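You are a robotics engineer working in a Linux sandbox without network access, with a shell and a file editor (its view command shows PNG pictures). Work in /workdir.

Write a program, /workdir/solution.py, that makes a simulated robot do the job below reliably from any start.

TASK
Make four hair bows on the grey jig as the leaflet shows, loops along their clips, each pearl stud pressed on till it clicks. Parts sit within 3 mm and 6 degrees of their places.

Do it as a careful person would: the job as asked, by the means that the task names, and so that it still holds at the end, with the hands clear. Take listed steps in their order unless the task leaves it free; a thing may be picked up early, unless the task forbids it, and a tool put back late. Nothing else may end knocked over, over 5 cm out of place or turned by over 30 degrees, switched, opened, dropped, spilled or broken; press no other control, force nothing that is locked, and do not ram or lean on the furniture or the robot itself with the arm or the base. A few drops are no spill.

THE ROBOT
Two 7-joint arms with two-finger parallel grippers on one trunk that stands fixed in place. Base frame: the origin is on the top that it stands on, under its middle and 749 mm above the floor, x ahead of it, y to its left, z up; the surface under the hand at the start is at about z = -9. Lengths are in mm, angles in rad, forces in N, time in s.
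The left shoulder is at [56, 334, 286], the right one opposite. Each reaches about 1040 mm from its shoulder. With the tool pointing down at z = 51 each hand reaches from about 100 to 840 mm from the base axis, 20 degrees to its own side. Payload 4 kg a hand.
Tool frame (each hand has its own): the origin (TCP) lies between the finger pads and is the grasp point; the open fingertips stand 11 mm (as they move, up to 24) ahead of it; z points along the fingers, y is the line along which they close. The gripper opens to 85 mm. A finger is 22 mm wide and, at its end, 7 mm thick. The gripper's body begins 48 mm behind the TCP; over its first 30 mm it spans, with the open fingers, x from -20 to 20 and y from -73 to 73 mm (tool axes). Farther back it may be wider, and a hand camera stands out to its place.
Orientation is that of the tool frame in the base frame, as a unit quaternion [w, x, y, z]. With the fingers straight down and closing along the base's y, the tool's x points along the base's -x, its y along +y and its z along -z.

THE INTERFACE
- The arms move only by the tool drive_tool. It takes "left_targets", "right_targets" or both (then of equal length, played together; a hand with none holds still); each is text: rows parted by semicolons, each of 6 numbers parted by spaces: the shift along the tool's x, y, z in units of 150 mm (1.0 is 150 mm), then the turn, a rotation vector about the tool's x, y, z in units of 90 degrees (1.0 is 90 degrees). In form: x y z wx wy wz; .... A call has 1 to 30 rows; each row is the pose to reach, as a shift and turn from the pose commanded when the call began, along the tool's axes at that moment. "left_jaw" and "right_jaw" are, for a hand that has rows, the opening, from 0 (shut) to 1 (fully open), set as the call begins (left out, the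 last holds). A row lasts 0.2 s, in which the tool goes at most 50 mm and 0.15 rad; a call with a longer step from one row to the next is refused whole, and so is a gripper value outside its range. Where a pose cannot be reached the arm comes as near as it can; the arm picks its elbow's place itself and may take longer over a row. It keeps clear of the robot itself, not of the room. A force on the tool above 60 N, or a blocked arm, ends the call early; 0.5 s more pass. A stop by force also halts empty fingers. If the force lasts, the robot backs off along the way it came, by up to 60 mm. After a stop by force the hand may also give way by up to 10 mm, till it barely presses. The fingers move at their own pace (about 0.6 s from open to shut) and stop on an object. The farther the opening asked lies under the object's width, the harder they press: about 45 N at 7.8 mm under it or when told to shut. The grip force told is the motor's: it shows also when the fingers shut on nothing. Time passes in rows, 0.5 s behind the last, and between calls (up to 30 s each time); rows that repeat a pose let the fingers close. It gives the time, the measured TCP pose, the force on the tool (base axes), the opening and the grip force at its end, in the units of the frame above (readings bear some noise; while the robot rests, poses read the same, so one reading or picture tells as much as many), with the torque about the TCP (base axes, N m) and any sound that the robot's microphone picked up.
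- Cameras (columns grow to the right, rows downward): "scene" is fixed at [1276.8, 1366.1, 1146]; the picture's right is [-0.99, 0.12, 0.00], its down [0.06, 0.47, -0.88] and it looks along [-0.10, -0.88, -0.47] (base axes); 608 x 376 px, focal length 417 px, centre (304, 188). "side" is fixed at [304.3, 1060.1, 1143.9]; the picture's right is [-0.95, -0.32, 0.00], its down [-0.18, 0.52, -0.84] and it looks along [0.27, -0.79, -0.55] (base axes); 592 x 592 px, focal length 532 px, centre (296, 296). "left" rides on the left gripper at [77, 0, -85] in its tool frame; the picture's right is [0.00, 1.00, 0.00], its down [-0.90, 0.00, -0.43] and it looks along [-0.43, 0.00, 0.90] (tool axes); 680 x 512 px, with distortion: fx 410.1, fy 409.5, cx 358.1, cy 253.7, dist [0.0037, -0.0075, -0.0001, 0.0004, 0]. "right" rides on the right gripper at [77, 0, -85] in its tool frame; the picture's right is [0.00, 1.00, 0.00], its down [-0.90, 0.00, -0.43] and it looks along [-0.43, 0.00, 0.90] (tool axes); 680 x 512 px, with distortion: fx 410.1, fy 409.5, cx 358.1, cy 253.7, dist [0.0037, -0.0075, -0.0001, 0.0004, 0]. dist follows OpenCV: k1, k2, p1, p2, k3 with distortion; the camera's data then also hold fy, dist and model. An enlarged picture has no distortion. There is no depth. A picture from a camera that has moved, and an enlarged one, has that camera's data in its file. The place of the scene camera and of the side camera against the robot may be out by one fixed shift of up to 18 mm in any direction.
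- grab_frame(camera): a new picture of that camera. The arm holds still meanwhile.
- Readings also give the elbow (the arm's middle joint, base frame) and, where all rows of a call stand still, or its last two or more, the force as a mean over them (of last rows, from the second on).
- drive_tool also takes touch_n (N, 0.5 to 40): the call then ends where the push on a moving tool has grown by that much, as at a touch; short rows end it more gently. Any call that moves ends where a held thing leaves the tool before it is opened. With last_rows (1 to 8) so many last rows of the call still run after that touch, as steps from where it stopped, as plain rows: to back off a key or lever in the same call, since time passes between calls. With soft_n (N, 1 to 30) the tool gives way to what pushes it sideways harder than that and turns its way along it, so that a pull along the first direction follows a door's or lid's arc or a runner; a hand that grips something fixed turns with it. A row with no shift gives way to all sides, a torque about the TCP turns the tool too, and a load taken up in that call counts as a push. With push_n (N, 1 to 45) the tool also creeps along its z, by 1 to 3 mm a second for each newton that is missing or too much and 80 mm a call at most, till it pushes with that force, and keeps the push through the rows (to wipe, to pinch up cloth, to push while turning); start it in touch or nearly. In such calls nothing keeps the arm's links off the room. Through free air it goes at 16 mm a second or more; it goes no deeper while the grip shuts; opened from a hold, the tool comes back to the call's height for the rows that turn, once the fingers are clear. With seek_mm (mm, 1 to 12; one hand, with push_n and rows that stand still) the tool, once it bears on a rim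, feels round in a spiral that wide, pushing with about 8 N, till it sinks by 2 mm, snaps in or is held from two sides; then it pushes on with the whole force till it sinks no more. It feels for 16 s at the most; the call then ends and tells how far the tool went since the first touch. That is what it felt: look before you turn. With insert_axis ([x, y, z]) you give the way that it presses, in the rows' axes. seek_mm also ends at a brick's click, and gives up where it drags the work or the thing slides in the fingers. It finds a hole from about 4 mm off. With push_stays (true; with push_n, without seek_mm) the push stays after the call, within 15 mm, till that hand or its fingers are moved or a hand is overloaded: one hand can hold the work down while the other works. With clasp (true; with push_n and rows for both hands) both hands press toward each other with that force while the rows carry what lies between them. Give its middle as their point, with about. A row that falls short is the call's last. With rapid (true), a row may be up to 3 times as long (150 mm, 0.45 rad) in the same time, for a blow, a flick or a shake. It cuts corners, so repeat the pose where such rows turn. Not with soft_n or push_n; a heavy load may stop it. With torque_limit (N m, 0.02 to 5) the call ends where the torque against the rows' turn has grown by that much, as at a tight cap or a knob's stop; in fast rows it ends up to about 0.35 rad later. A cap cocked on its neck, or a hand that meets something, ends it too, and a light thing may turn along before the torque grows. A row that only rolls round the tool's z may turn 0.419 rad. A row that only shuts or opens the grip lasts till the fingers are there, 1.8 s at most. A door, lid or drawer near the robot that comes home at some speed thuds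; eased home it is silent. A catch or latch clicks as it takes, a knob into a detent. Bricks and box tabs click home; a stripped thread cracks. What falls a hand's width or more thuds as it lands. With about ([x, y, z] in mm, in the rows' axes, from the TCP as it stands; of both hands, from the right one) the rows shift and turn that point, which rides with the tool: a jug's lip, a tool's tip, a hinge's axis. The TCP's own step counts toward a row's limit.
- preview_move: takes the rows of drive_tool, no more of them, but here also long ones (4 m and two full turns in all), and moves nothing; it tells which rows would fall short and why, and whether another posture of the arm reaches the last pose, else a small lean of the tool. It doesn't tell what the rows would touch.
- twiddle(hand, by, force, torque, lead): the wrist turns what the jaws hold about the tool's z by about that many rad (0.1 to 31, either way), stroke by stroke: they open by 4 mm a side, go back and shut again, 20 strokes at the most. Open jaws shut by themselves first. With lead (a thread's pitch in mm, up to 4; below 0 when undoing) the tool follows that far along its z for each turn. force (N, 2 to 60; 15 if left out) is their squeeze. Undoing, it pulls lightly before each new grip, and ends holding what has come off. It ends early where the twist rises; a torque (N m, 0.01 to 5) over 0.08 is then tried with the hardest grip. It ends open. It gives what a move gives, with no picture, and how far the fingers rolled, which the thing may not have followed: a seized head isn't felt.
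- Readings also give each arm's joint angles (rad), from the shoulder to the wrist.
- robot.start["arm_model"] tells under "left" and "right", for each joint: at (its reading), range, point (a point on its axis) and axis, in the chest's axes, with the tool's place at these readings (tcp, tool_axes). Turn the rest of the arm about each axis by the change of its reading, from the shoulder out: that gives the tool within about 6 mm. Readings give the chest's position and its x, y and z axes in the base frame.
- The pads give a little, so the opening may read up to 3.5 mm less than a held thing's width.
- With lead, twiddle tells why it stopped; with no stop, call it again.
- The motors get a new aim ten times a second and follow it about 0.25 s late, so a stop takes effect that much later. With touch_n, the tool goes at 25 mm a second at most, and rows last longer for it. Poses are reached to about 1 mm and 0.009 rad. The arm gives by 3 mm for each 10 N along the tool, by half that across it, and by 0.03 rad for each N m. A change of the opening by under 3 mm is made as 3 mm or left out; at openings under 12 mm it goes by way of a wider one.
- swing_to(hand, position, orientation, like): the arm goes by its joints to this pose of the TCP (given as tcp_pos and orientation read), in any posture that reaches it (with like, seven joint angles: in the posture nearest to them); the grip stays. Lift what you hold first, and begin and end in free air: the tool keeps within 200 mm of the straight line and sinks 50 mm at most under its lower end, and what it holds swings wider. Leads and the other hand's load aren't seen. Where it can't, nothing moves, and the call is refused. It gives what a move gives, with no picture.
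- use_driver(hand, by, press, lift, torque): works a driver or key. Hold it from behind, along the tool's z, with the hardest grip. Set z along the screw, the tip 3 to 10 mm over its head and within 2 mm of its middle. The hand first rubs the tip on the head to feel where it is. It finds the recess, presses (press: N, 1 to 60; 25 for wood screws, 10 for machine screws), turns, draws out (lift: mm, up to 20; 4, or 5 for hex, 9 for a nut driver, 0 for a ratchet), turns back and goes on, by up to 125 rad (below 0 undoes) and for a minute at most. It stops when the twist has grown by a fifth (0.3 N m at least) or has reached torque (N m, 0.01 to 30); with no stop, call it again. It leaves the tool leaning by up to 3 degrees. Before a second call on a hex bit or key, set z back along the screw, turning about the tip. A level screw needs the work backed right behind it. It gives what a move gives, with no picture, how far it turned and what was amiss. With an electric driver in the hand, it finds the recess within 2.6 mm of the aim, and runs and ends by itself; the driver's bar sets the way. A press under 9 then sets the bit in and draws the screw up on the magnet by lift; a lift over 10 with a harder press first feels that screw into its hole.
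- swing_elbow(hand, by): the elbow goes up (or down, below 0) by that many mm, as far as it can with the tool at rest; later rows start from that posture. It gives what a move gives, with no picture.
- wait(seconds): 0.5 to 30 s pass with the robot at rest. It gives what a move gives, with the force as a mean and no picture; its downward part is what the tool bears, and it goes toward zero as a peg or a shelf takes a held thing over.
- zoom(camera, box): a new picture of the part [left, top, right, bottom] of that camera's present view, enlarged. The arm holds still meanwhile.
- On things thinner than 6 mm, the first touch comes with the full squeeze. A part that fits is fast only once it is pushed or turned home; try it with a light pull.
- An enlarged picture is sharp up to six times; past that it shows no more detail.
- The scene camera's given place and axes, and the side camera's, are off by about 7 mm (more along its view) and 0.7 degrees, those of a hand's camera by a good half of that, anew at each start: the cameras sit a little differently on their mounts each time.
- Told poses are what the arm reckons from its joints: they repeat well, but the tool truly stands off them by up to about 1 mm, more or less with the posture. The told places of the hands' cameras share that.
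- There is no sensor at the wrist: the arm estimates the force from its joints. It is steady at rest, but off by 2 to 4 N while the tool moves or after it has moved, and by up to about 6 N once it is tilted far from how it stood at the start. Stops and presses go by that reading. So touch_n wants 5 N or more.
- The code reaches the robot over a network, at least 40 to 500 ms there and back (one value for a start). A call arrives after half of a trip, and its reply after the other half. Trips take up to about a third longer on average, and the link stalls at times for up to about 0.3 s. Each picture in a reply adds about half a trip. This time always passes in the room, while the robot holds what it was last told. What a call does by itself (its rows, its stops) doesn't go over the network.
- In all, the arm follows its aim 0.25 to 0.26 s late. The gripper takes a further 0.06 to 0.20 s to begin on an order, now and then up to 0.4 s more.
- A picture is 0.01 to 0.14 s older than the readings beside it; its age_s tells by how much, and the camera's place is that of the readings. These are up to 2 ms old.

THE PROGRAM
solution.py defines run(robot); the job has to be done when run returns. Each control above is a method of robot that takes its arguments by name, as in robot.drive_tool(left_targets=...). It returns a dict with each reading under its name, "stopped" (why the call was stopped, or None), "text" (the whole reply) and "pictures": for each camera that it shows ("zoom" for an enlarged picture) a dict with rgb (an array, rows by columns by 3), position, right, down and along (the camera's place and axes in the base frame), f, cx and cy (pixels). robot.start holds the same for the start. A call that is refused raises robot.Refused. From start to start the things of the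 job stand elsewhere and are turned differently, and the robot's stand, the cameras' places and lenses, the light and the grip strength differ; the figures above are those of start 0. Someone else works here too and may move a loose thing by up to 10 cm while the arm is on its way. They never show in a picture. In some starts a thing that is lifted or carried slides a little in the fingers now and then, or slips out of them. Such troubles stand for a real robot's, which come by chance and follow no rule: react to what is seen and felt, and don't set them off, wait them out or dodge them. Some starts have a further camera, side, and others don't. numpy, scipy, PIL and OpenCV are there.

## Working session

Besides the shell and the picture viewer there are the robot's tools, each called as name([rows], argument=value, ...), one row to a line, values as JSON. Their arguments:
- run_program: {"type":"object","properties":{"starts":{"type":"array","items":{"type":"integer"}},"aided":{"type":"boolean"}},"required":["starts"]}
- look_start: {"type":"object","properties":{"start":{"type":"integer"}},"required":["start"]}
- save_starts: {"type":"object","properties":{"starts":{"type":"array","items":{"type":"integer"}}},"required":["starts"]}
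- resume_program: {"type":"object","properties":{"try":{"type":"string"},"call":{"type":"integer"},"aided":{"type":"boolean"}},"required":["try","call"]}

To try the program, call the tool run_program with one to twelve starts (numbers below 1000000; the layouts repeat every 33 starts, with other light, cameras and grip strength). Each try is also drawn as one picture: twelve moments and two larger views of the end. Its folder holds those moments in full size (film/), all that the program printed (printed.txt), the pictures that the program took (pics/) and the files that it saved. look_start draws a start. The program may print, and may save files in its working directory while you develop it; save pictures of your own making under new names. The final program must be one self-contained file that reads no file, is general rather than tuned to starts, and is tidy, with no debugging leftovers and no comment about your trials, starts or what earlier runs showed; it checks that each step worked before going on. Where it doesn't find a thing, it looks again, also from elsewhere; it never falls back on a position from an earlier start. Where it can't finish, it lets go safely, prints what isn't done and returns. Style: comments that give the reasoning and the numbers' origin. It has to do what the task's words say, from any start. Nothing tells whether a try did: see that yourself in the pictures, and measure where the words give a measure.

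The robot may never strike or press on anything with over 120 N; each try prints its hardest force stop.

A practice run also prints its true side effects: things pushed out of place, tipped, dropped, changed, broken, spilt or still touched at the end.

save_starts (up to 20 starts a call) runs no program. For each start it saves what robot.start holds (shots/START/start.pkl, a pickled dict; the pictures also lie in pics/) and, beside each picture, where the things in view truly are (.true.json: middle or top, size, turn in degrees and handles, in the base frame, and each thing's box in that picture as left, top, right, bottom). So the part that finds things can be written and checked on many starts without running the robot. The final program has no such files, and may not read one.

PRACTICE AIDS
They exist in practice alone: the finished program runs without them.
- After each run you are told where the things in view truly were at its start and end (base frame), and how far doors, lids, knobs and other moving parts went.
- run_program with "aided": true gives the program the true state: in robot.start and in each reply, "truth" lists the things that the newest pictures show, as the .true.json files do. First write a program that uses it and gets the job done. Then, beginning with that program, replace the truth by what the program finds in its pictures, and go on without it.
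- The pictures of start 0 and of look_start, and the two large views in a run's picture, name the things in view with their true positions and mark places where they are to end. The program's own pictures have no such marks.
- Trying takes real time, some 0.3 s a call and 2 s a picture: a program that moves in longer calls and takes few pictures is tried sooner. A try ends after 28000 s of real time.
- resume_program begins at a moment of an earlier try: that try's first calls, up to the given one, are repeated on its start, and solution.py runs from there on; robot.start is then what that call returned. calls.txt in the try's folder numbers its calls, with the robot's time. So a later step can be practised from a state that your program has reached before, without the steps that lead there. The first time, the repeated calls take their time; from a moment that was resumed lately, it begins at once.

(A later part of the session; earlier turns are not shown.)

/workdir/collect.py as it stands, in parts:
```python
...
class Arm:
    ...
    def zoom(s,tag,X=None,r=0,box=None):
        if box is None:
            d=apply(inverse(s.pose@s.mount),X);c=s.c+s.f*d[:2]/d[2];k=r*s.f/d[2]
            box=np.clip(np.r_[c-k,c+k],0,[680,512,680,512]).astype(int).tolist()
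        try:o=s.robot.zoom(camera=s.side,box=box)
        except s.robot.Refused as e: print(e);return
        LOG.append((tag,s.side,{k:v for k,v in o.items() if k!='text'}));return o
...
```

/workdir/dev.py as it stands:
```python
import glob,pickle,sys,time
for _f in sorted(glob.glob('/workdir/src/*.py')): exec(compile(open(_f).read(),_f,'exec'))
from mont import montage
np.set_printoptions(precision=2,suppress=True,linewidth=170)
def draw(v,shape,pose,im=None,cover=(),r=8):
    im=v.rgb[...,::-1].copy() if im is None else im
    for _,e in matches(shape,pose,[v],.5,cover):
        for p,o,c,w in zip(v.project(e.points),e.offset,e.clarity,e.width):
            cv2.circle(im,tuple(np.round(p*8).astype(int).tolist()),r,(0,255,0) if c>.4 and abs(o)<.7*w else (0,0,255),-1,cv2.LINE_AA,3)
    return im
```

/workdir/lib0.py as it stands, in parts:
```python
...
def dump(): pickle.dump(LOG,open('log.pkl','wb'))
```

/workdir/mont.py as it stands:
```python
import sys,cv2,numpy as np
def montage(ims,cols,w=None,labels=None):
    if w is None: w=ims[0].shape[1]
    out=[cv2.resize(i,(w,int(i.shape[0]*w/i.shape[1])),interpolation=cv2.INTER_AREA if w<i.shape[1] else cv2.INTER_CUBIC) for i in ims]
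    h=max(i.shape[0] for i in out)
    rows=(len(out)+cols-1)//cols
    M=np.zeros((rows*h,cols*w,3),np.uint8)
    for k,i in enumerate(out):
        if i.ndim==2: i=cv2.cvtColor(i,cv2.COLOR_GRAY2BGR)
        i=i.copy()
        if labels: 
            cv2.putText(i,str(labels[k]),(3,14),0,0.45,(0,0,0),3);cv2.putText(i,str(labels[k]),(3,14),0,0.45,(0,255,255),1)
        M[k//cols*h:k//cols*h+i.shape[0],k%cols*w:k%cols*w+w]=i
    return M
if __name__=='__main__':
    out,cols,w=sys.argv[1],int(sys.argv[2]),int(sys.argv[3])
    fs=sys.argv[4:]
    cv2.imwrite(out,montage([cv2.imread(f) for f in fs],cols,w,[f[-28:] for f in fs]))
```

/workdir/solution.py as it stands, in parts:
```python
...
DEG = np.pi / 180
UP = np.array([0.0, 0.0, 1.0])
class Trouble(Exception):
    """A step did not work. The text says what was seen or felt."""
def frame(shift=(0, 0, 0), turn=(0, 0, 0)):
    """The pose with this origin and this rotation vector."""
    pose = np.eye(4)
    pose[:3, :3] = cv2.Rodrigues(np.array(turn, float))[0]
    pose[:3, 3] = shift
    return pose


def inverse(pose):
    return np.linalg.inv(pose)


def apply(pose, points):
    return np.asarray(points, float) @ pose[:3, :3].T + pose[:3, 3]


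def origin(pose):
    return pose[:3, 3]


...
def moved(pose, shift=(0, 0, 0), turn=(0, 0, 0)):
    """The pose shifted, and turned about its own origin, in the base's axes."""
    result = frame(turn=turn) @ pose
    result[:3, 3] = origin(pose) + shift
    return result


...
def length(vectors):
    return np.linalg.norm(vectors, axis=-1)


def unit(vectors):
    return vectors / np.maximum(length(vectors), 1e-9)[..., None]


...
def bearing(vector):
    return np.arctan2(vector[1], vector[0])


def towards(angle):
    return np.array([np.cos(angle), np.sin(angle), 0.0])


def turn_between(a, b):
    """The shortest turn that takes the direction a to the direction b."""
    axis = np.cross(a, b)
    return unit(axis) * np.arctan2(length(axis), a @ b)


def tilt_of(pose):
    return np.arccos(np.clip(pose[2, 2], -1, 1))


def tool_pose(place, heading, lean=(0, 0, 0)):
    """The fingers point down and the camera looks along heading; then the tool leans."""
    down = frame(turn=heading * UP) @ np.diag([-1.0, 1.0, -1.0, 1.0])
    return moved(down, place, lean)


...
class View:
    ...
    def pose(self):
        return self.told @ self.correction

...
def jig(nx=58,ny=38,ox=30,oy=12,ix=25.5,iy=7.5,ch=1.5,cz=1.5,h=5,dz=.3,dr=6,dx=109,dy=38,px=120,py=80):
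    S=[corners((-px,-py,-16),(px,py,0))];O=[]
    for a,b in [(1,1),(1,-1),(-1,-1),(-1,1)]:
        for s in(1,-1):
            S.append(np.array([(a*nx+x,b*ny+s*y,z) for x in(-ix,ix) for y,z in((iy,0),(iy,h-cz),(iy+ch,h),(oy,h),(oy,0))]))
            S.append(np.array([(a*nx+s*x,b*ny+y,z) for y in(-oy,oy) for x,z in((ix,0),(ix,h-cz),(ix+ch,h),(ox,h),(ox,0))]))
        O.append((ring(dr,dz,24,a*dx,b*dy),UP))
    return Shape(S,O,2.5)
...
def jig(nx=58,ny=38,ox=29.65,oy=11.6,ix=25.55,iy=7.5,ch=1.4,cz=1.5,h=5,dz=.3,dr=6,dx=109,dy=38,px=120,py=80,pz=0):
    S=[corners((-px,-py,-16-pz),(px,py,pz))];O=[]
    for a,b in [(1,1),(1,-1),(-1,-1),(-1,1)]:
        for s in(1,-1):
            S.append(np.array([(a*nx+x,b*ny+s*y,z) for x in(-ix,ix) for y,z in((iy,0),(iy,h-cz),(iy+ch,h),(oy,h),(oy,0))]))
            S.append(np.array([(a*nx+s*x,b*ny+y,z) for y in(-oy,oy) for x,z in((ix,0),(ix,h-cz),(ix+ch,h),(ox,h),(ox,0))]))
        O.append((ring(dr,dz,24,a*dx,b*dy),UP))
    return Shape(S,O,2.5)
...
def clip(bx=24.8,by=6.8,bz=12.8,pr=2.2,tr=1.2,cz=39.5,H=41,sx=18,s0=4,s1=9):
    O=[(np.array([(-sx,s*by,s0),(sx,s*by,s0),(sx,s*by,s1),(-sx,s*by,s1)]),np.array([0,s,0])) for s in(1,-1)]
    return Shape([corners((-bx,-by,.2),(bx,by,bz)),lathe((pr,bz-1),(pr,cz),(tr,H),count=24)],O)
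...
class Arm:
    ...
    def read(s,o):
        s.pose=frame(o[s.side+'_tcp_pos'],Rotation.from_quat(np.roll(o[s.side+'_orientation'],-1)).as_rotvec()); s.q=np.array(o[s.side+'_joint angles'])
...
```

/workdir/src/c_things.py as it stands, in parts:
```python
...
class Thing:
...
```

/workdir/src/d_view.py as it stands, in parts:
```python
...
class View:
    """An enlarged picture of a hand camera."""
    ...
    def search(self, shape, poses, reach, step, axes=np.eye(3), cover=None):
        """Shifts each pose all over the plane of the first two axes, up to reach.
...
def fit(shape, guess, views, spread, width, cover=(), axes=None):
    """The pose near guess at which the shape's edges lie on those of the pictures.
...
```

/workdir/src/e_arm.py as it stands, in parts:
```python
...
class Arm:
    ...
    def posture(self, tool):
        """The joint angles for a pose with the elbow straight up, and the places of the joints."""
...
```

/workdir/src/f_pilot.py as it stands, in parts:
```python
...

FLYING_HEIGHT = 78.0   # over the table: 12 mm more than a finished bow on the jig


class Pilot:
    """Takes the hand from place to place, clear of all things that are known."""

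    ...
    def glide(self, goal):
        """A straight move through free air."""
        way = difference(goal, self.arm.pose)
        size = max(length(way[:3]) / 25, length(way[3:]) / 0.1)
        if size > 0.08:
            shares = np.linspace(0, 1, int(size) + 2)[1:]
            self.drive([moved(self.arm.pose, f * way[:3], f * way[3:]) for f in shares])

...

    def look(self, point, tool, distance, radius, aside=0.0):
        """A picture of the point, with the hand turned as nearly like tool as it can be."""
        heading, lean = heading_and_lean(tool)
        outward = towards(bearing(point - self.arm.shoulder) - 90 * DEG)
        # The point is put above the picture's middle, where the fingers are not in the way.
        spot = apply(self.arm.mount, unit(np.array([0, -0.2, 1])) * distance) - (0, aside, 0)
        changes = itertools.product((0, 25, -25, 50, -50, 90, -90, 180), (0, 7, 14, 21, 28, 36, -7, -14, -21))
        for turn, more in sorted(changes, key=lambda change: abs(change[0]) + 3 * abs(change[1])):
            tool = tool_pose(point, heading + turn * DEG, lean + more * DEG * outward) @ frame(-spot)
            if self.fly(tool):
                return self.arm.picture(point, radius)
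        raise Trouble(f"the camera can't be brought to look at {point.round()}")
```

View /workdir/tmp/m.png

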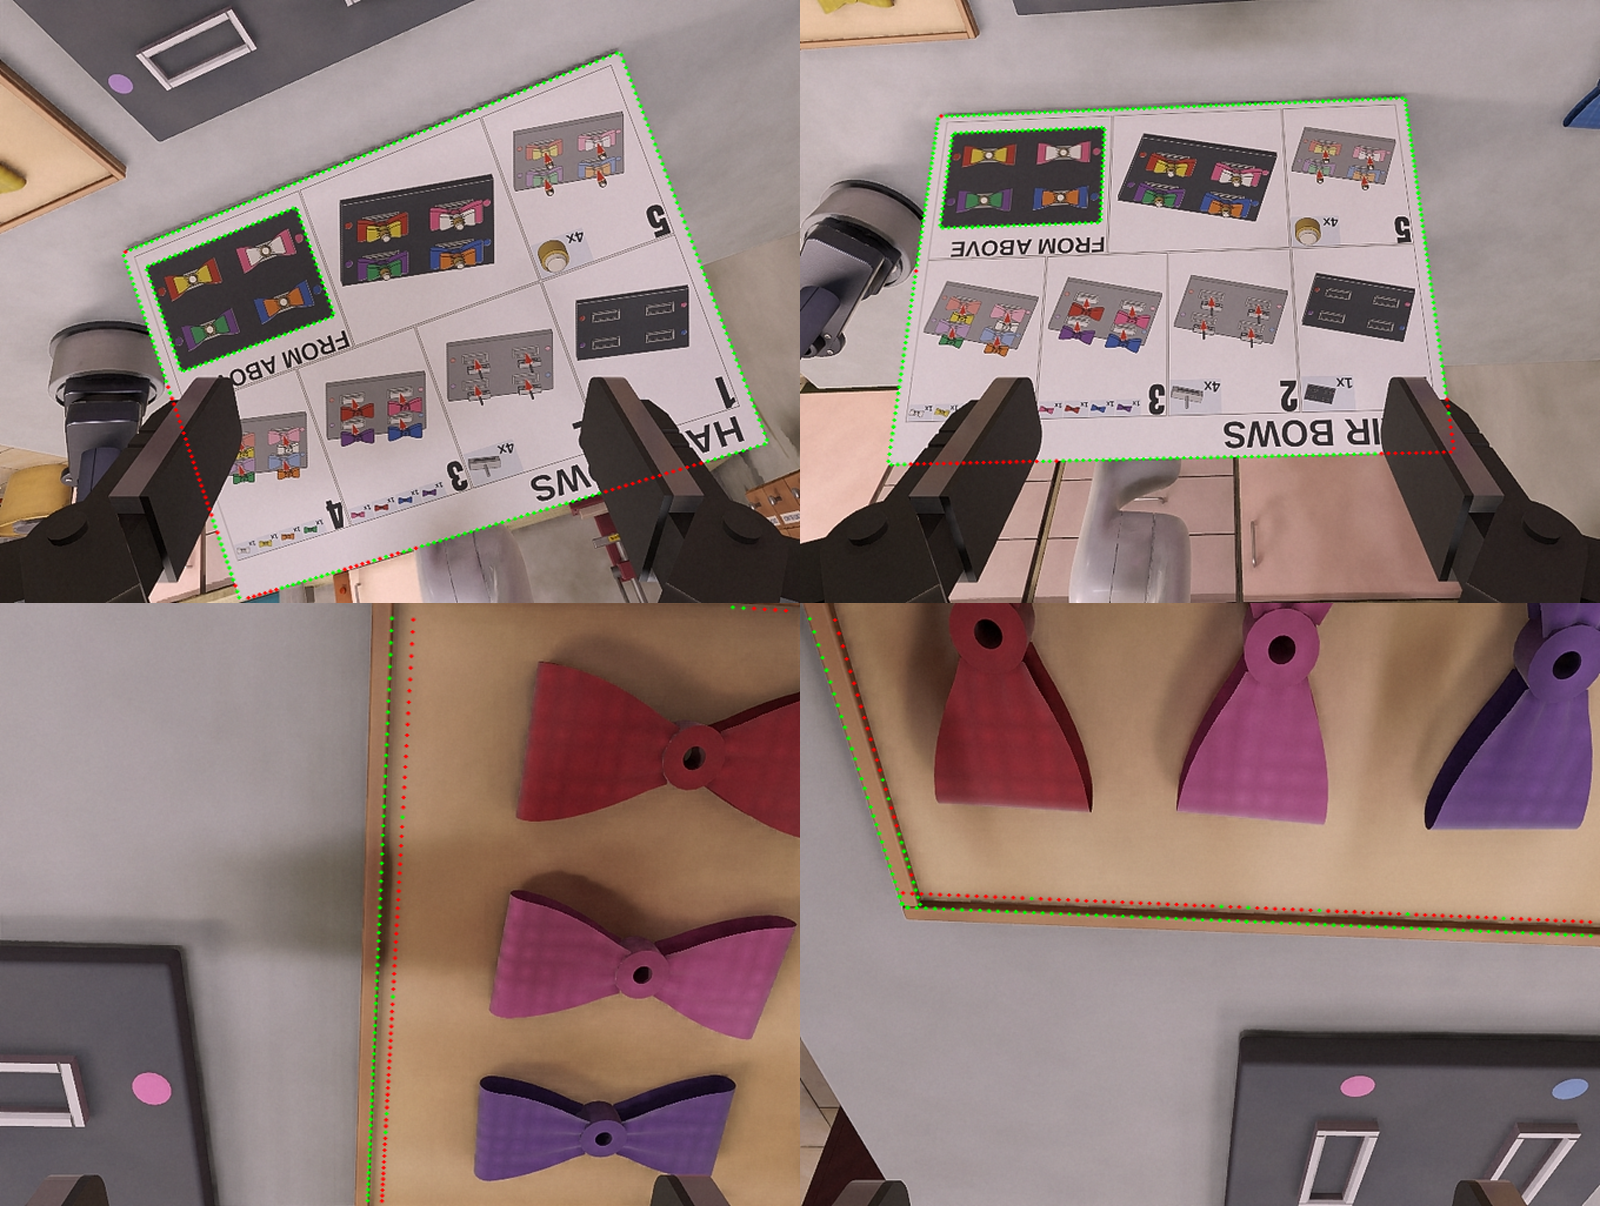

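```bash
cd /workdir && python3 - <<'E'
s=open('src/f_pilot.py').read()
s=s.replace('''        # The point is put above the picture's middle, where the fingers are not in the way.
        spot = apply(self.arm.mount, unit(np.array([0, -0.2, 1])) * distance) - (0, aside, 0)
''','''        spot = apply(self.arm.mount, SIGHT * distance) - (0, aside, 0)
''')
s=s.replace('''on the jig


class Pilot''','''on the jig
SIGHT = unit(np.array([0, -0.2, 1]))   # above the picture's middle, where no finger is in the way


class Pilot''')
s=s.replace('''    def look(self''','''    def gazing(self, point, direction, turn=0.0):
        """How the hand is turned to see the point along a direction.

        With no turn the camera faces the shoulder, which has the last joint mid range.
        """
        heading = bearing(self.arm.shoulder - point) + turn
        sight = (tool_pose(point, heading) @ self.arm.mount)[:3, :3] @ SIGHT
        return tool_pose(point, heading, turn_between(sight, unit(direction)))

    def look(self''')
open('src/f_pilot.py','w').write(s)
E
cat > src/g_scout.py <<'E'
# ----------------------------------------------------------------------------
# Finding the things
# ----------------------------------------------------------------------------

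WHOLE = 1000.0   # a radius that takes in the camera's whole view


def turns_of(kind, pose, step):
    """The pose turned about the vertical, so finely that no edge moves by more than step."""
    period = kind.period if tilt_of(pose) < 0.5 else 2 * np.pi
    count = int(period * kind.shape.radius / step) + 1
    return [moved(pose, turn=UP * period * k / count) for k in range(count)]


class Scout:
    """Finds the things with the hand camera and keeps the pilot's list of them."""

    def __init__(self, pilot):
        self.pilot, self.arm = pilot, pilot.arm
        self.jig = self.leaflet = None

    def spot_large(self, kind, view, point, reach, least, height_spread=1.0):
        """The jig, the leaflet or a board within reach of the point, if the view shows one."""
        step = kind.shape.radius / 30
        guesses = view.search(kind.shape, turns_of(kind, frame(point), 1.3 * step), reach, step)
        spread = (20, 20, height_spread, 0.005, 0.005, 0.1)
        poses = [fit(kind.shape, guess, [view], spread, step) for score, guess in itertools.islice(guesses, 5)
                 if score > 0.45]
        scores = [agreement(kind.shape, pose, [view]) for pose in poses]
        print("DBG spot", kind.name, np.round(scores, 2), [origin(pose).round() for pose in poses])
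        return Thing(kind, poses[np.argmax(scores)]) if max(scores, default=0) > least else None

    def find_jig(self):
        """Looks down in front of the robot, from higher than the leaflet stands."""
        for x, y in ((450, -30), (450, -230), (400, 170), (620, -100), (280, -30)):
            point = np.array([x, y, self.pilot.table + JIG_HEIGHT])
            view = self.pilot.look(point, self.pilot.gazing(point, -UP), 490, WHOLE)
            self.jig = self.spot_large(JIG, view, point, 250, 0.5, height_spread=12)
            if self.jig:
                self.pilot.things.append(self.jig)
                return
        raise Trouble("the jig is nowhere in sight")

    def find_leaflet(self):
        """Looks round from above the jig, first towards the shoulder."""
        middle = origin(self.jig.pose) - JIG_HEIGHT * UP
        for turn in (0, 30, -30, 70, -70, 120, -120, 180):
            point = middle + 200 * towards(bearing(self.arm.shoulder - middle) + turn * DEG)
            tool = self.pilot.gazing(point, point - middle - 430 * UP, np.clip(turn, -120, 120) * DEG)
            view = self.pilot.look(point + 100 * UP, tool, 520, WHOLE)
            self.leaflet = self.spot_large(LEAFLET, view, point, 220, 0.6, height_spread=12)
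            if self.leaflet:
                self.pilot.things.append(self.leaflet)
                return
        raise Trouble("the leaflet is nowhere in sight")

    def calibrate(self):
        """Six views of the jig, from three sides at two slants, fix the camera's errors."""
        middle = origin(self.jig.pose)
        views = []
        for turn, slant, distance in ((80, 15, 320), (80, -12, 270), (0, -18, 270),
                                      (0, 28, 270), (-80, -12, 270), (-80, 15, 320)):
            tool = tool_pose(middle, bearing(self.arm.shoulder - middle) + turn * DEG)
            views.append(self.pilot.look(middle, tool @ frame(turn=(0, slant * DEG, 0)), distance, 125))
        calibrate(self.jig, views, self.arm.correction)
        scores = [agreement(JIG.shape, self.jig.pose, [view]) for view in views]
        print("DBG cal", np.round(scores, 2), origin(self.jig.pose), origin(self.arm.correction))
        if np.median(scores) < 0.45:
            raise Trouble("the pictures of the jig don't agree with each other")
        self.pilot.table = origin(self.jig.pose)[2] - JIG_HEIGHT
        return views

    def stations(self):
        """Spots 200 mm apart, all over the bench beside and in front of the leaflet."""
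        middle = origin(self.jig.pose) - BOARD_FLOOR * UP
        spots = []
        for i, j in itertools.product(range(-4, 5), repeat=2):
            spot = middle + self.leaflet.pose[:3, :3] @ (200 * i + 100 * j, 173 * j, 0)
            along, behind, _ = apply(inverse(self.leaflet.pose), spot)
            if (length(spot - middle) < 650 and length((spot - self.arm.shoulder)[:2]) < 900
                    and spot[0] > 50 and behind < (120 if abs(along) > 180 else 0)):
                spots.append(spot)
        return spots

    def overlook(self, spot):
        """Walls may stand near the bench's ends, so the hand keeps towards the jig."""
        slant = 0.45 * (spot - origin(self.jig.pose)) - 440 * UP
        return self.pilot.look(spot, self.pilot.gazing(spot, slant), 440, 165)


E
cat > devhook.py <<'E'
# ---- dev only ----
import pickle, sys, time, traceback
LOG=[];_run=run;_picture=Arm.picture;_note=Arm.note;_follow=Arm.follow;_swing=Arm.swing;_can=Arm.can_follow
np.set_printoptions(precision=2,suppress=True,linewidth=200)
class _Robot:
    def __init__(s,r): s._r=r;s.start=r.start;s.Refused=r.Refused;s.last=None;s.t=0;s.n=0
    def __getattr__(s,k):
        f=getattr(s._r,k)
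        def g(**kw):
            s.n+=1
            try:o=f(**kw)
            except s.Refused as e: print('DBG refused',k,e);raise
            s.last=o;s.t=o.get('time',s.t)
            for l in o['text'].split('\n'):
                if l.startswith('heard') or ('stopped' in l and 'as much as was asked' not in l) or 'out of reach' in l or 'fall short' in l or 'would meet' in l: print('DBG !!',k,l[:260])
            return o
        return g
def picture(self,point,radius,cover=()):
    v=_picture(self,point,radius,cover);f=sys._getframe(1)
    while f.f_code.co_name in('look','<listcomp>','<genexpr>'): f=f.f_back
    v.n=len(LOG);o=self.robot.last
    LOG.append(dict(tag=f.f_code.co_name,pic={k:x for k,x in o['pictures']['zoom'].items() if k!='rgb'},cover=v.cover,corr=self.correction,point=np.array(point),tool=self.pose,truth=o.get('truth'),t=self.robot.t,call=self.robot.n,fits=[]))
    return v
Arm.picture=picture
_agreement=agreement
def agreement(shape,pose,views,cover=(),piece=None):
    r=_agreement(shape,pose,views,cover,piece)
    if piece is None:
        name=[k for k,x in globals().items() if x is shape or getattr(x,'shape',None) is shape][0]
        for v in views: LOG[v.n]['fits'].append((name,pose,r,list(cover)))
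    return r
def swing(self,tool):
    q=self.joints;_swing(self,tool);print('DBG swing',q,self.joints,self.robot.last['stopped'] or '')
Arm.swing=swing
class _Out:
    def __init__(s,r,out): s.f=open('log.txt','w');s.r=r;s.out=out;s.buf=''
    def write(s,x):
        s.buf+=x
        if s.buf.endswith('\n'):
            if not s.buf.startswith('DBG'): s.out.write(s.buf[:200].rstrip()+'\n')
            s.f.write('%6.1f #%d %s'%(s.r.t,len(LOG)-1,s.buf.replace('DBG ','')));s.buf='';s.f.flush()
    def flush(s): pass
def run(robot):
    r=_Robot(robot);out=sys.stdout;sys.stdout=_Out(r,out);t0=time.process_time()
    try:_run(r)
    except Exception: print('DBG',traceback.format_exc());raise
    finally:
        print('DBG cpu',time.process_time()-t0);sys.stdout=out;pickle.dump((robot.start.get('truth'),LOG),open('log.pkl','wb'))
E
cat > c3.py <<'E'
def run(robot):
    left,arm=Arm(robot,'left'),Arm(robot,'right')
    left.swing(tool_pose(left.shoulder+400*towards(60*DEG)+80*UP,-120*DEG))
    p=Pilot(arm);s=Scout(p)
    p.glide(moved(arm.pose,UP*(400-arm.pose[2,3])))
    arm.swing(tool_pose(origin(arm.pose),bearing(arm.shoulder-origin(arm.pose))))
    s.find_jig();s.find_leaflet();s.calibrate()
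    X=origin(s.leaflet.pose@DRAWING);n=(s.leaflet.pose@SHEET)[:3,2]
    v=p.look(X,p.gazing(X,-n-UP),320,85);w=arm.picture(X,WHOLE)
    s.leaflet.pose=fit(LEAFLET.shape,s.leaflet.pose,[v,w],(20,20,10,.005,.005,.1),10);print('DBG leaf',agreement(LEAFLET.shape,s.leaflet.pose,[v,w]),s.leaflet.pose[:3,3],p.table)
    S=s.stations();at=origin(s.jig.pose)
    while S:
        at=S.pop(np.argmin(length(np.array(S)-at)))
        try:s.overlook(at);arm.picture(at,WHOLE);print('DBG at',at,origin(arm.pose),arm.joints,arm.posture(arm.pose)[0])
        except Trouble as e:print(e)
E
cat > mk.sh <<'E'
#!/bin/bash
# mk.sh [extra files]: development build; mk.sh final: clean build
cd /workdir
if [ "$1" = final ]; then cat src/*.py | grep -v 'print("DBG\|# DBG$' | sed -e :a -e '/^\n*$/{$d;N;ba' -e '}' > solution.py; else cat src/*.py "$@" devhook.py > solution.py; fi
python3 -c "import solution" && wc -l solution.py
E
chmod +x mk.sh; ./mk.sh c3.py; df -h . | tail -1
```

```text
945 solution.py
/dev/vda        252G  2.0G   80G   3% /
```

run_program(starts=[48,12,19,3], aided=true)

```text
start 48: the program ran to its end; ended at 133 s after 102 calls; force stops 0; side effects: none; picture: runs/009_start48/film.png
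truly, at the start (base frame, mm): bow jig middle [498.0, 30.0, 5.0], turned 41.0 degrees; bow clip middle [614.0, -446.0, 15.0], turned 30.0 degrees; large ribbon loop middle [689.0, -127.0, 8.0], turned 148.0 degrees; small ribbon loop middle [233.0, 168.0, 7.0], turned 29.0 degrees; bow clip middle [763.0, -234.0, 23.0], turned 152.0 degrees; large ribbon loop middle [717.0, -76.0, 8.0], turned 150.0 degrees; small ribbon loop middle [263.0, 77.0, 7.0], turned 142.0 degrees; bow clip middle [791.0, -183.0, 23.0], turned 150.0 degrees; large ribbon loop middle [639.0, -356.0, 0.0], turned 176.0 degrees; small ribbon loop middle [317.0, 104.0, 7.0], turned -140.0 degrees; bow clip middle [786.0, -116.0, 23.0], turned 97.0 degrees; large ribbon loop middle [661.0, -177.0, 8.0], turned 154.0 degrees; small ribbon loop middle [358.0, 209.0, 7.0], turned -131.0 degrees; pearl stud middle [331.0, 235.0, 10.0], turned 59.0 degrees; pearl stud middle [449.0, 224.0, 2.0], turned 60.0 degrees; pearl stud middle [211.0, 118.0, 10.0], turned -123.0 degrees
truly, at the end (base frame, mm): bow jig middle [498.0, 30.0, 5.0], turned 41.0 degrees; bow clip middle [614.0, -446.0, 15.0], turned 30.0 degrees; large ribbon loop middle [689.0, -127.0, 8.0], turned 148.0 degrees; small ribbon loop middle [233.0, 168.0, 7.0], turned 29.0 degrees; bow clip middle [763.0, -234.0, 23.0], turned 152.0 degrees; large ribbon loop middle [717.0, -76.0, 8.0], turned 150.0 degrees; small ribbon loop middle [263.0, 77.0, 7.0], turned 142.0 degrees; bow clip middle [791.0, -183.0, 23.0], turned 150.0 degrees; large ribbon loop middle [639.0, -356.0, 0.0], turned 176.0 degrees; small ribbon loop middle [317.0, 104.0, 7.0], turned -140.0 degrees; bow clip middle [786.0, -116.0, 23.0], turned 97.0 degrees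; large ribbon loop middle [661.0, -177.0, 8.0], turned 154.0 degrees; small ribbon loop middle [358.0, 209.0, 7.0], turned -131.0 degrees; pearl stud middle [331.0, 235.0, 10.0], turned 59.0 degrees; pearl stud middle [449.0, 224.0, 2.0], turned 60.0 degrees; pearl stud middle [235.0, 37.0, 2.0], turned -102.0 degrees

start 12: the program ran to its end; ended at 115 s after 114 calls; force stops 0; side effects: none; picture: runs/009_start12/film.png
truly, at the start (base frame, mm): bow jig middle [417.0, -102.0, 2.0], turned 128.0 degrees; bow clip middle [533.0, -486.0, 12.0], turned -77.0 degrees; large ribbon loop middle [643.0, -259.0, 5.0], turned 127.0 degrees; small ribbon loop middle [422.0, 195.0, -3.0], turned -123.0 degrees; bow clip middle [658.0, -393.0, 20.0], turned 126.0 degrees; large ribbon loop middle [688.0, -222.0, 5.0], turned 129.0 degrees; small ribbon loop middle [223.0, 51.0, 5.0], turned 130.0 degrees; bow clip middle [710.0, -213.0, 20.0], turned -50.0 degrees; large ribbon loop middle [448.0, -450.0, -3.0], turned 44.0 degrees; small ribbon loop middle [337.0, 101.0, 5.0], turned 139.0 degrees; bow clip middle [754.0, -348.0, 20.0], turned 128.0 degrees; large ribbon loop middle [594.0, -330.0, 5.0], turned 116.0 degrees; small ribbon loop middle [302.0, 192.0, 5.0], turned -161.0 degrees; pearl stud middle [380.0, 126.0, 7.0], turned 132.0 degrees; pearl stud middle [369.0, 155.0, 7.0], turned -139.0 degrees; pearl stud middle [148.0, 67.0, -1.0], turned 152.0 degrees
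truly, at the end (base frame, mm): bow jig middle [417.0, -102.0, 2.0], turned 128.0 degrees; bow clip middle [533.0, -486.0, 12.0], turned -77.0 degrees; large ribbon loop middle [643.0, -259.0, 5.0], turned 127.0 degrees; small ribbon loop middle [422.0, 195.0, -3.0], turned -123.0 degrees; bow clip middle [658.0, -393.0, 20.0], turned 126.0 degrees; large ribbon loop middle [688.0, -222.0, 5.0], turned 129.0 degrees; small ribbon loop middle [223.0, 51.0, 5.0], turned 130.0 degrees; bow clip middle [710.0, -213.0, 20.0], turned -50.0 degrees; large ribbon loop middle [448.0, -450.0, -3.0], turned 44.0 degrees; small ribbon loop middle [337.0, 101.0, 5.0], turned 139.0 degrees; bow clip middle [754.0, -348.0, 20.0], turned 128.0 degrees; large ribbon loop middle [594.0, -330.0, 5.0], turned 116.0 degrees; small ribbon loop middle [302.0, 192.0, 5.0], turned -161.0 degrees; pearl stud middle [380.0, 126.0, 7.0], turned 132.0 degrees; pearl stud middle [369.0, 155.0, 7.0], turned -139.0 degrees; pearl stud middle [148.0, 67.0, -1.0], turned 152.0 degrees

start 19: the program ran to its end; ended at 102 s after 105 calls; force stops 0; side effects: none; picture: runs/009_start19/film.png
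truly, at the start (base frame, mm): bow jig middle [419.0, 72.0, 4.0], turned -144.0 degrees; bow clip middle [466.0, -297.0, 1.0], turned -62.0 degrees; large ribbon loop middle [567.0, -106.0, 7.0], turned 130.0 degrees; small ribbon loop middle [261.0, 178.0, 7.0], turned 136.0 degrees; bow clip middle [606.0, -231.0, 22.0], turned 134.0 degrees; large ribbon loop middle [609.0, -66.0, 7.0], turned 132.0 degrees; small ribbon loop middle [217.0, 140.0, 7.0], turned 133.0 degrees; bow clip middle [661.0, -198.0, 22.0], turned 48.0 degrees; large ribbon loop middle [483.0, -186.0, 7.0], turned 134.0 degrees; small ribbon loop middle [362.0, 242.0, 7.0], turned -45.0 degrees; bow clip middle [690.0, -151.0, 22.0], turned 130.0 degrees; large ribbon loop middle [525.0, -146.0, 7.0], turned 136.0 degrees; small ribbon loop middle [305.0, 216.0, 7.0], turned 127.0 degrees; pearl stud middle [146.0, 191.0, 9.0], turned 23.0 degrees; pearl stud middle [138.0, 235.0, 9.0], turned -151.0 degrees; pearl stud middle [243.0, 267.0, 9.0], turned -103.0 degrees
truly, at the end (base frame, mm): bow jig middle [419.0, 72.0, 4.0], turned -144.0 degrees; bow clip middle [466.0, -297.0, 1.0], turned -62.0 degrees; large ribbon loop middle [567.0, -106.0, 7.0], turned 130.0 degrees; small ribbon loop middle [261.0, 178.0, 7.0], turned 136.0 degrees; bow clip middle [606.0, -231.0, 22.0], turned 134.0 degrees; large ribbon loop middle [609.0, -66.0, 7.0], turned 132.0 degrees; small ribbon loop middle [217.0, 140.0, 7.0], turned 133.0 degrees; bow clip middle [661.0, -198.0, 22.0], turned 48.0 degrees; large ribbon loop middle [483.0, -186.0, 7.0], turned 134.0 degrees; small ribbon loop middle [362.0, 242.0, 7.0], turned -45.0 degrees; bow clip middle [690.0, -151.0, 22.0], turned 130.0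 degrees; large ribbon loop middle [525.0, -146.0, 7.0], turned 136.0 degrees; small ribbon loop middle [305.0, 216.0, 7.0], turned 127.0 degrees; pearl stud middle [146.0, 191.0, 9.0], turned 23.0 degrees; pearl stud middle [138.0, 235.0, 9.0], turned -151.0 degrees; pearl stud middle [243.0, 267.0, 9.0], turned -103.0 degrees

start 3: the program ran to its end; ended at 120 s after 114 calls; force stops 0; side effects: none; picture: runs/009_start3/film.png
truly, at the start (base frame, mm): bow jig middle [469.0, -62.0, 3.0], turned 135.0 degrees; bow clip middle [683.0, -336.0, 21.0], turned 126.0 degrees; large ribbon loop middle [716.0, -175.0, 6.0], turned 120.0 degrees; small ribbon loop middle [277.0, 115.0, 6.0], turned 143.0 degrees; bow clip middle [720.0, -312.0, 21.0], turned -47.0 degrees; large ribbon loop middle [765.0, -143.0, 6.0], turned 122.0 degrees; small ribbon loop middle [238.0, 72.0, 6.0], turned 140.0 degrees; bow clip middle [780.0, -273.0, 21.0], turned 122.0 degrees; large ribbon loop middle [596.0, -423.0, -2.0], turned -40.0 degrees; small ribbon loop middle [355.0, 201.0, 6.0], turned 137.0 degrees; bow clip middle [829.0, -241.0, 21.0], turned 120.0 degrees; large ribbon loop middle [675.0, -242.0, 6.0], turned 144.0 degrees; small ribbon loop middle [397.0, 278.0, -2.0], turned 148.0 degrees; pearl stud middle [335.0, 104.0, 8.0], turned -136.0 degrees; pearl stud middle [326.0, 315.0, 0.0], turned 76.0 degrees; pearl stud middle [175.0, 112.0, 8.0], turned 170.0 degrees
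truly, at the end (base frame, mm): bow jig middle [469.0, -62.0, 3.0], turned 135.0 degrees; bow clip middle [683.0, -336.0, 21.0], turned 126.0 degrees; large ribbon loop middle [716.0, -175.0, 6.0], turned 120.0 degrees; small ribbon loop middle [277.0, 115.0, 6.0], turned 143.0 degrees; bow clip middle [720.0, -312.0, 21.0], turned -47.0 degrees; large ribbon loop middle [765.0, -143.0, 6.0], turned 122.0 degrees; small ribbon loop middle [238.0, 72.0, 6.0], turned 140.0 degrees; bow clip middle [780.0, -273.0, 21.0], turned 122.0 degrees; large ribbon loop middle [596.0, -423.0, -2.0], turned -40.0 degrees; small ribbon loop middle [355.0, 201.0, 6.0], turned 137.0 degrees; bow clip middle [829.0, -241.0, 21.0], turned 120.0 degrees; large ribbon loop middle [675.0, -242.0, 6.0], turned 144.0 degrees; small ribbon loop middle [397.0, 278.0, -2.0], turned 148.0 degrees; pearl stud middle [335.0, 104.0, 8.0], turned -136.0 degrees; pearl stud middle [326.0, 315.0, 0.0], turned 76.0 degrees; pearl stud middle [175.0, 112.0, 8.0], turned 170.0 degrees
```

```bash
cd /workdir && cut -c1-200 runs/009_start48/log.txt; grep -h 'spot\|cal\|leaf\|cpu\|!!' runs/009_start{12,19,3}/log.txt | cut -c1-110; cat >> dev.py <<'E'
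def load(d):
    tr,L=pickle.load(open(f'{d}/log.pkl','rb'));F=sorted(glob.glob(f'{d}/pics/*zoom.png'),key=lambda f:int(f.split('/')[-1].split('_')[0]))
    assert len(F)==len(L),(len(F),len(L))
    for l,f in zip(L,F): l['file']=f
    return tr,L
def view_of(l): return View(dict(l['pic'],rgb=cv2.imread(l['file'])[...,::-1].copy()),l['corr'],l['cover'])
E
cat > show.py <<'E'
# show.py run_dir width cols [raw] n|a-b|tag ...
from dev import *
d,w,c,*A=sys.argv[1:];tr,L=load('runs/'+d);N=[];raw='raw' in A
for a in A:
    if a[0].isdigit(): r=list(map(int,a.split('-')));N+=range(r[0],r[-1]+1)
    else: N+=[i for i,l in enumerate(L) if l['tag']==a]
ims=[]
for n in N:
    v=view_of(L[n]);im=v.rgb[...,::-1].copy();best={}
    for name,pose,r,cover in L[n]['fits']:
        if r>=best.get(name,(0,-1))[1]: best[name]=(pose,r,cover)
    if not raw:
      for name,(pose,r,cover) in best.items(): s=globals()[name];im=draw(v,getattr(s,'shape',s),pose,im,cover,10)
    ims.append(im)
cv2.imwrite('tmp/m.png',montage(ims,int(c),int(w),[f"{n} {L[n]['tag']}" for n in N]))
E
python3 show.py 009_start12 380 5 overlook
```

```text
   8.7 #-1 swing [ 2.01 -0.63  1.38  1.7   0.62  1.58  2.48] [-1.01  0.2   0.05  1.44 -0.01  1.5   0.01] 
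  19.2 #-1 swing [-0.13  0.42  0.64  1.08 -0.25  1.71 -2.45] [-0.48  0.39  0.02  1.06 -0.01  1.69  0.01] 
  23.5 #0 spot jig [0.72 0.28] [array([500.,  26.,   4.]), array([473.,   3.,   3.])]
  27.4 #0 swing [ 0.23  0.15 -0.51  1.46  0.1   1.3  -0.09] [ 0.6   0.13 -0.07  1.47  0.02  1.3  -0.02] 
  29.7 #1 spot leaflet [0.7] [array([ 355., -139.,   -9.])]
  55.1 #6 swing [ 0.87  0.85  0.74  1.16 -0.71  1.46 -0.87] [ 0.53  0.78  0.01  1.13 -0.21  1.32 -1.18] 
  57.4 #7 cal [0.71 0.62 0.66 0.63 0.59 0.71] [498.46  30.25   9.6 ] [-1.48 -0.64 -7.07]
  64.5 #9 leaf 0.8244724775218203 [ 353.14 -136.17   -4.95] -6.39649445702425
  68.6 #11 at [498.46  30.25   1.6 ] [457.04  -2.84 341.49] [ 0.54  0.32 -0.2   1.4   0.08  1.18 -0.06] [ 0.69  0.31  0.    1.41  0.    1.18 -0.01]
  72.2 #13 at [ 450.94 -163.84    1.86] [ 418.29 -118.95  339.08] [ 0.56  0.19 -0.12  1.56  0.21  1.31 -0.29] [ 0.67  0.19  0.    1.57  0.19  1.31 -0.27]
  75.9 #15 at [ 642.84 -108.15    2.02] [545.24 -80.59 331.11] [ 0.55  0.36 -0.09  1.41  0.31  1.11 -0.31] [ 0.61  0.36  0.    1.41  0.27  1.11 -0.29]
  79.7 #17 at [ 595.32 -302.24    2.28] [ 510.91 -198.86  318.32] [ 0.58  0.26  0.03  1.61  0.47  1.16 -0.59] [ 0.56  0.27  0.    1.61  0.48  1.16 -0.6 ]
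  83.4 #19 at [ 787.22 -246.55    2.43] [ 644.48 -167.08  304.22] [ 0.51  0.46  0.04  1.42  0.51  0.94 -0.52] [ 0.49  0.47  0.    1.42  0.53  0.95 -0.54]
  87.2 #21 at [ 739.7  -440.64    2.69] [ 615.55 -294.46  285.97] [ 0.52  0.41  0.21  1.64  0.66  0.89 -0.77] [ 0.38  0.41  0.    1.63  0.76  0.94 -0.85]
  90.8 #23 at [ 931.61 -384.94    2.84] [ 754.7  -264.96  271.95] [ 0.42  0.64  0.18  1.33  0.64  0.74 -0.66] [ 0.32  0.64  0.    1.33  0.78  0.8  -0.75]
  94.8 #25 at [834.75 -52.46   2.17] [677.18 -44.98 307.49] [ 0.49  0.57 -0.11  1.23  0.43  0.89 -0.37] [ 0.55  0.57  0.    1.23  0.35  0.88 -0.32]
  98.4 #27 at [690.37  85.94   1.76] [581.83  38.82 323.1 ] [ 0.5   0.51 -0.27  1.25  0.29  0.98 -0.22] [ 0.66  0.49  0.    1.25  0.11  0.96 -0.1 ]
 102.1 #29 at [545.98 224.34   1.34] [494.41 120.65 324.98] [ 0.49  0.51 -0.43  1.26  0.14  0.99 -0.05] [ 0.74  0.47  0.    1.27 -0.15  0.99  0.14]
 105.7 #31 at [354.08 168.64   1.19] [374.18  77.11 331.31] [ 0.37  0.36 -0.56  1.45 -0.04  1.11  0.12] [ 0.76  0.31  0.    1.46 -0.28  1.14  0.31]
 109.6 #31 swing [ 0.37  0.36 -0.56  1.45 -0.04  1.11  0.12] [ 0.74  0.32 -0.03  1.46 -0.27  1.15  0.3 ] 
 112.0 #33 at [401.6  362.73   0.93] [406.26 210.53 308.67] [ 0.78  0.51 -0.1   1.32 -0.35  0.9   0.35] [ 0.85  0.51  0.    1.32 -0.41  0.91  0.39]
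 115.8 #35 at [209.7  307.04   0.78] [286.15 168.81 306.13] [ 0.71  0.39 -0.25  1.54 -0.44  0.97  0.53] [ 0.89  0.38  0.    1.54 -0.56  1.01  0.62]
 119.5 #37 at [257.22 501.13   0.52] [312.17 311.74 281.02] [ 0.85  0.63 -0.24  1.31 -0.48  0.75  0.52] [ 0.99  0.61  0.    1.31 -0.68  0.81  0.64]
 123.2 #39 at [ 65.32 445.44   0.36] [184.6  273.92 272.26] [ 0.8   0.55 -0.43  1.55 -0.56  0.71  0.7 ] [ 1.08  0.51  0.    1.56 -0.86  0.84  0.9 ]
 127.4 #41 at [162.17 112.95   1.04] [256.38  35.15 321.85] [ 0.58  0.21 -0.24  1.67 -0.37  1.23  0.56] [ 0.78  0.2   0.    1.67 -0.42  1.26  0.61]
 131.4 #43 at [306.56 -25.45   1.45] [337.75 -47.53 342.26] [ 0.59  0.16 -0.13  1.58 -0.11  1.34  0.17] [ 0.7   0.16  0.    1.58 -0.13  1.34  0.19]
 131.4 #43 cpu 3.942994861
  19.1 #0 spot jig [0.78] [array([ 409., -105.,   12.])]
  22.7 #1 spot leaflet [0.89 0.55 0.52] [array([ 309., -183.,   -1.]), array([ 279., -146.,    0.]), array([ 3
  45.9 #7 cal [0.75 0.69 0.68 0.74 0.69 0.76] [ 417.07 -101.95    6.95] [-1.22 -5.37  2.37]
  52.6 #9 leaf 0.275293030469279 [ 313.41 -181.88    6.5 ] -9.053287557661278
 114.1 #49 cpu 4.17332527
  19.1 #0 spot jig [0.73] [array([426.,  66.,  16.])]
  22.3 #1 spot leaflet [0.89 0.52] [array([ 322., -128.,    3.]), array([289., -91.,   6.])]
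  45.2 #7 cal [0.75 0.69 0.69 0.67 0.69 0.77] [419.27  73.08   9.58] [-6.49 -1.83  4.14]
  51.5 #9 leaf 0.8462898989733653 [ 318.52 -129.3    -5.2 ] -6.423613943412878
 100.8 #45 cpu 3.9993787929999995
  19.9 #0 spot jig [0.77 0.34] [array([471., -61.,   5.]), array([489., -79.,   5.])]
  23.4 #1 spot leaflet [0.8  0.59] [array([ 343., -136.,   -7.]), array([ 120., -334.,   -3.])]
  47.9 #7 cal [0.69 0.67 0.65 0.68 0.68 0.71] [468.73 -61.97   8.33] [-3.47  1.66 -2.99]
  54.7 #9 leaf 0.9140347145796969 [ 339.72 -137.89   -6.15] -7.668942955573057
 118.8 #49 cpu 4.186882821999999
```

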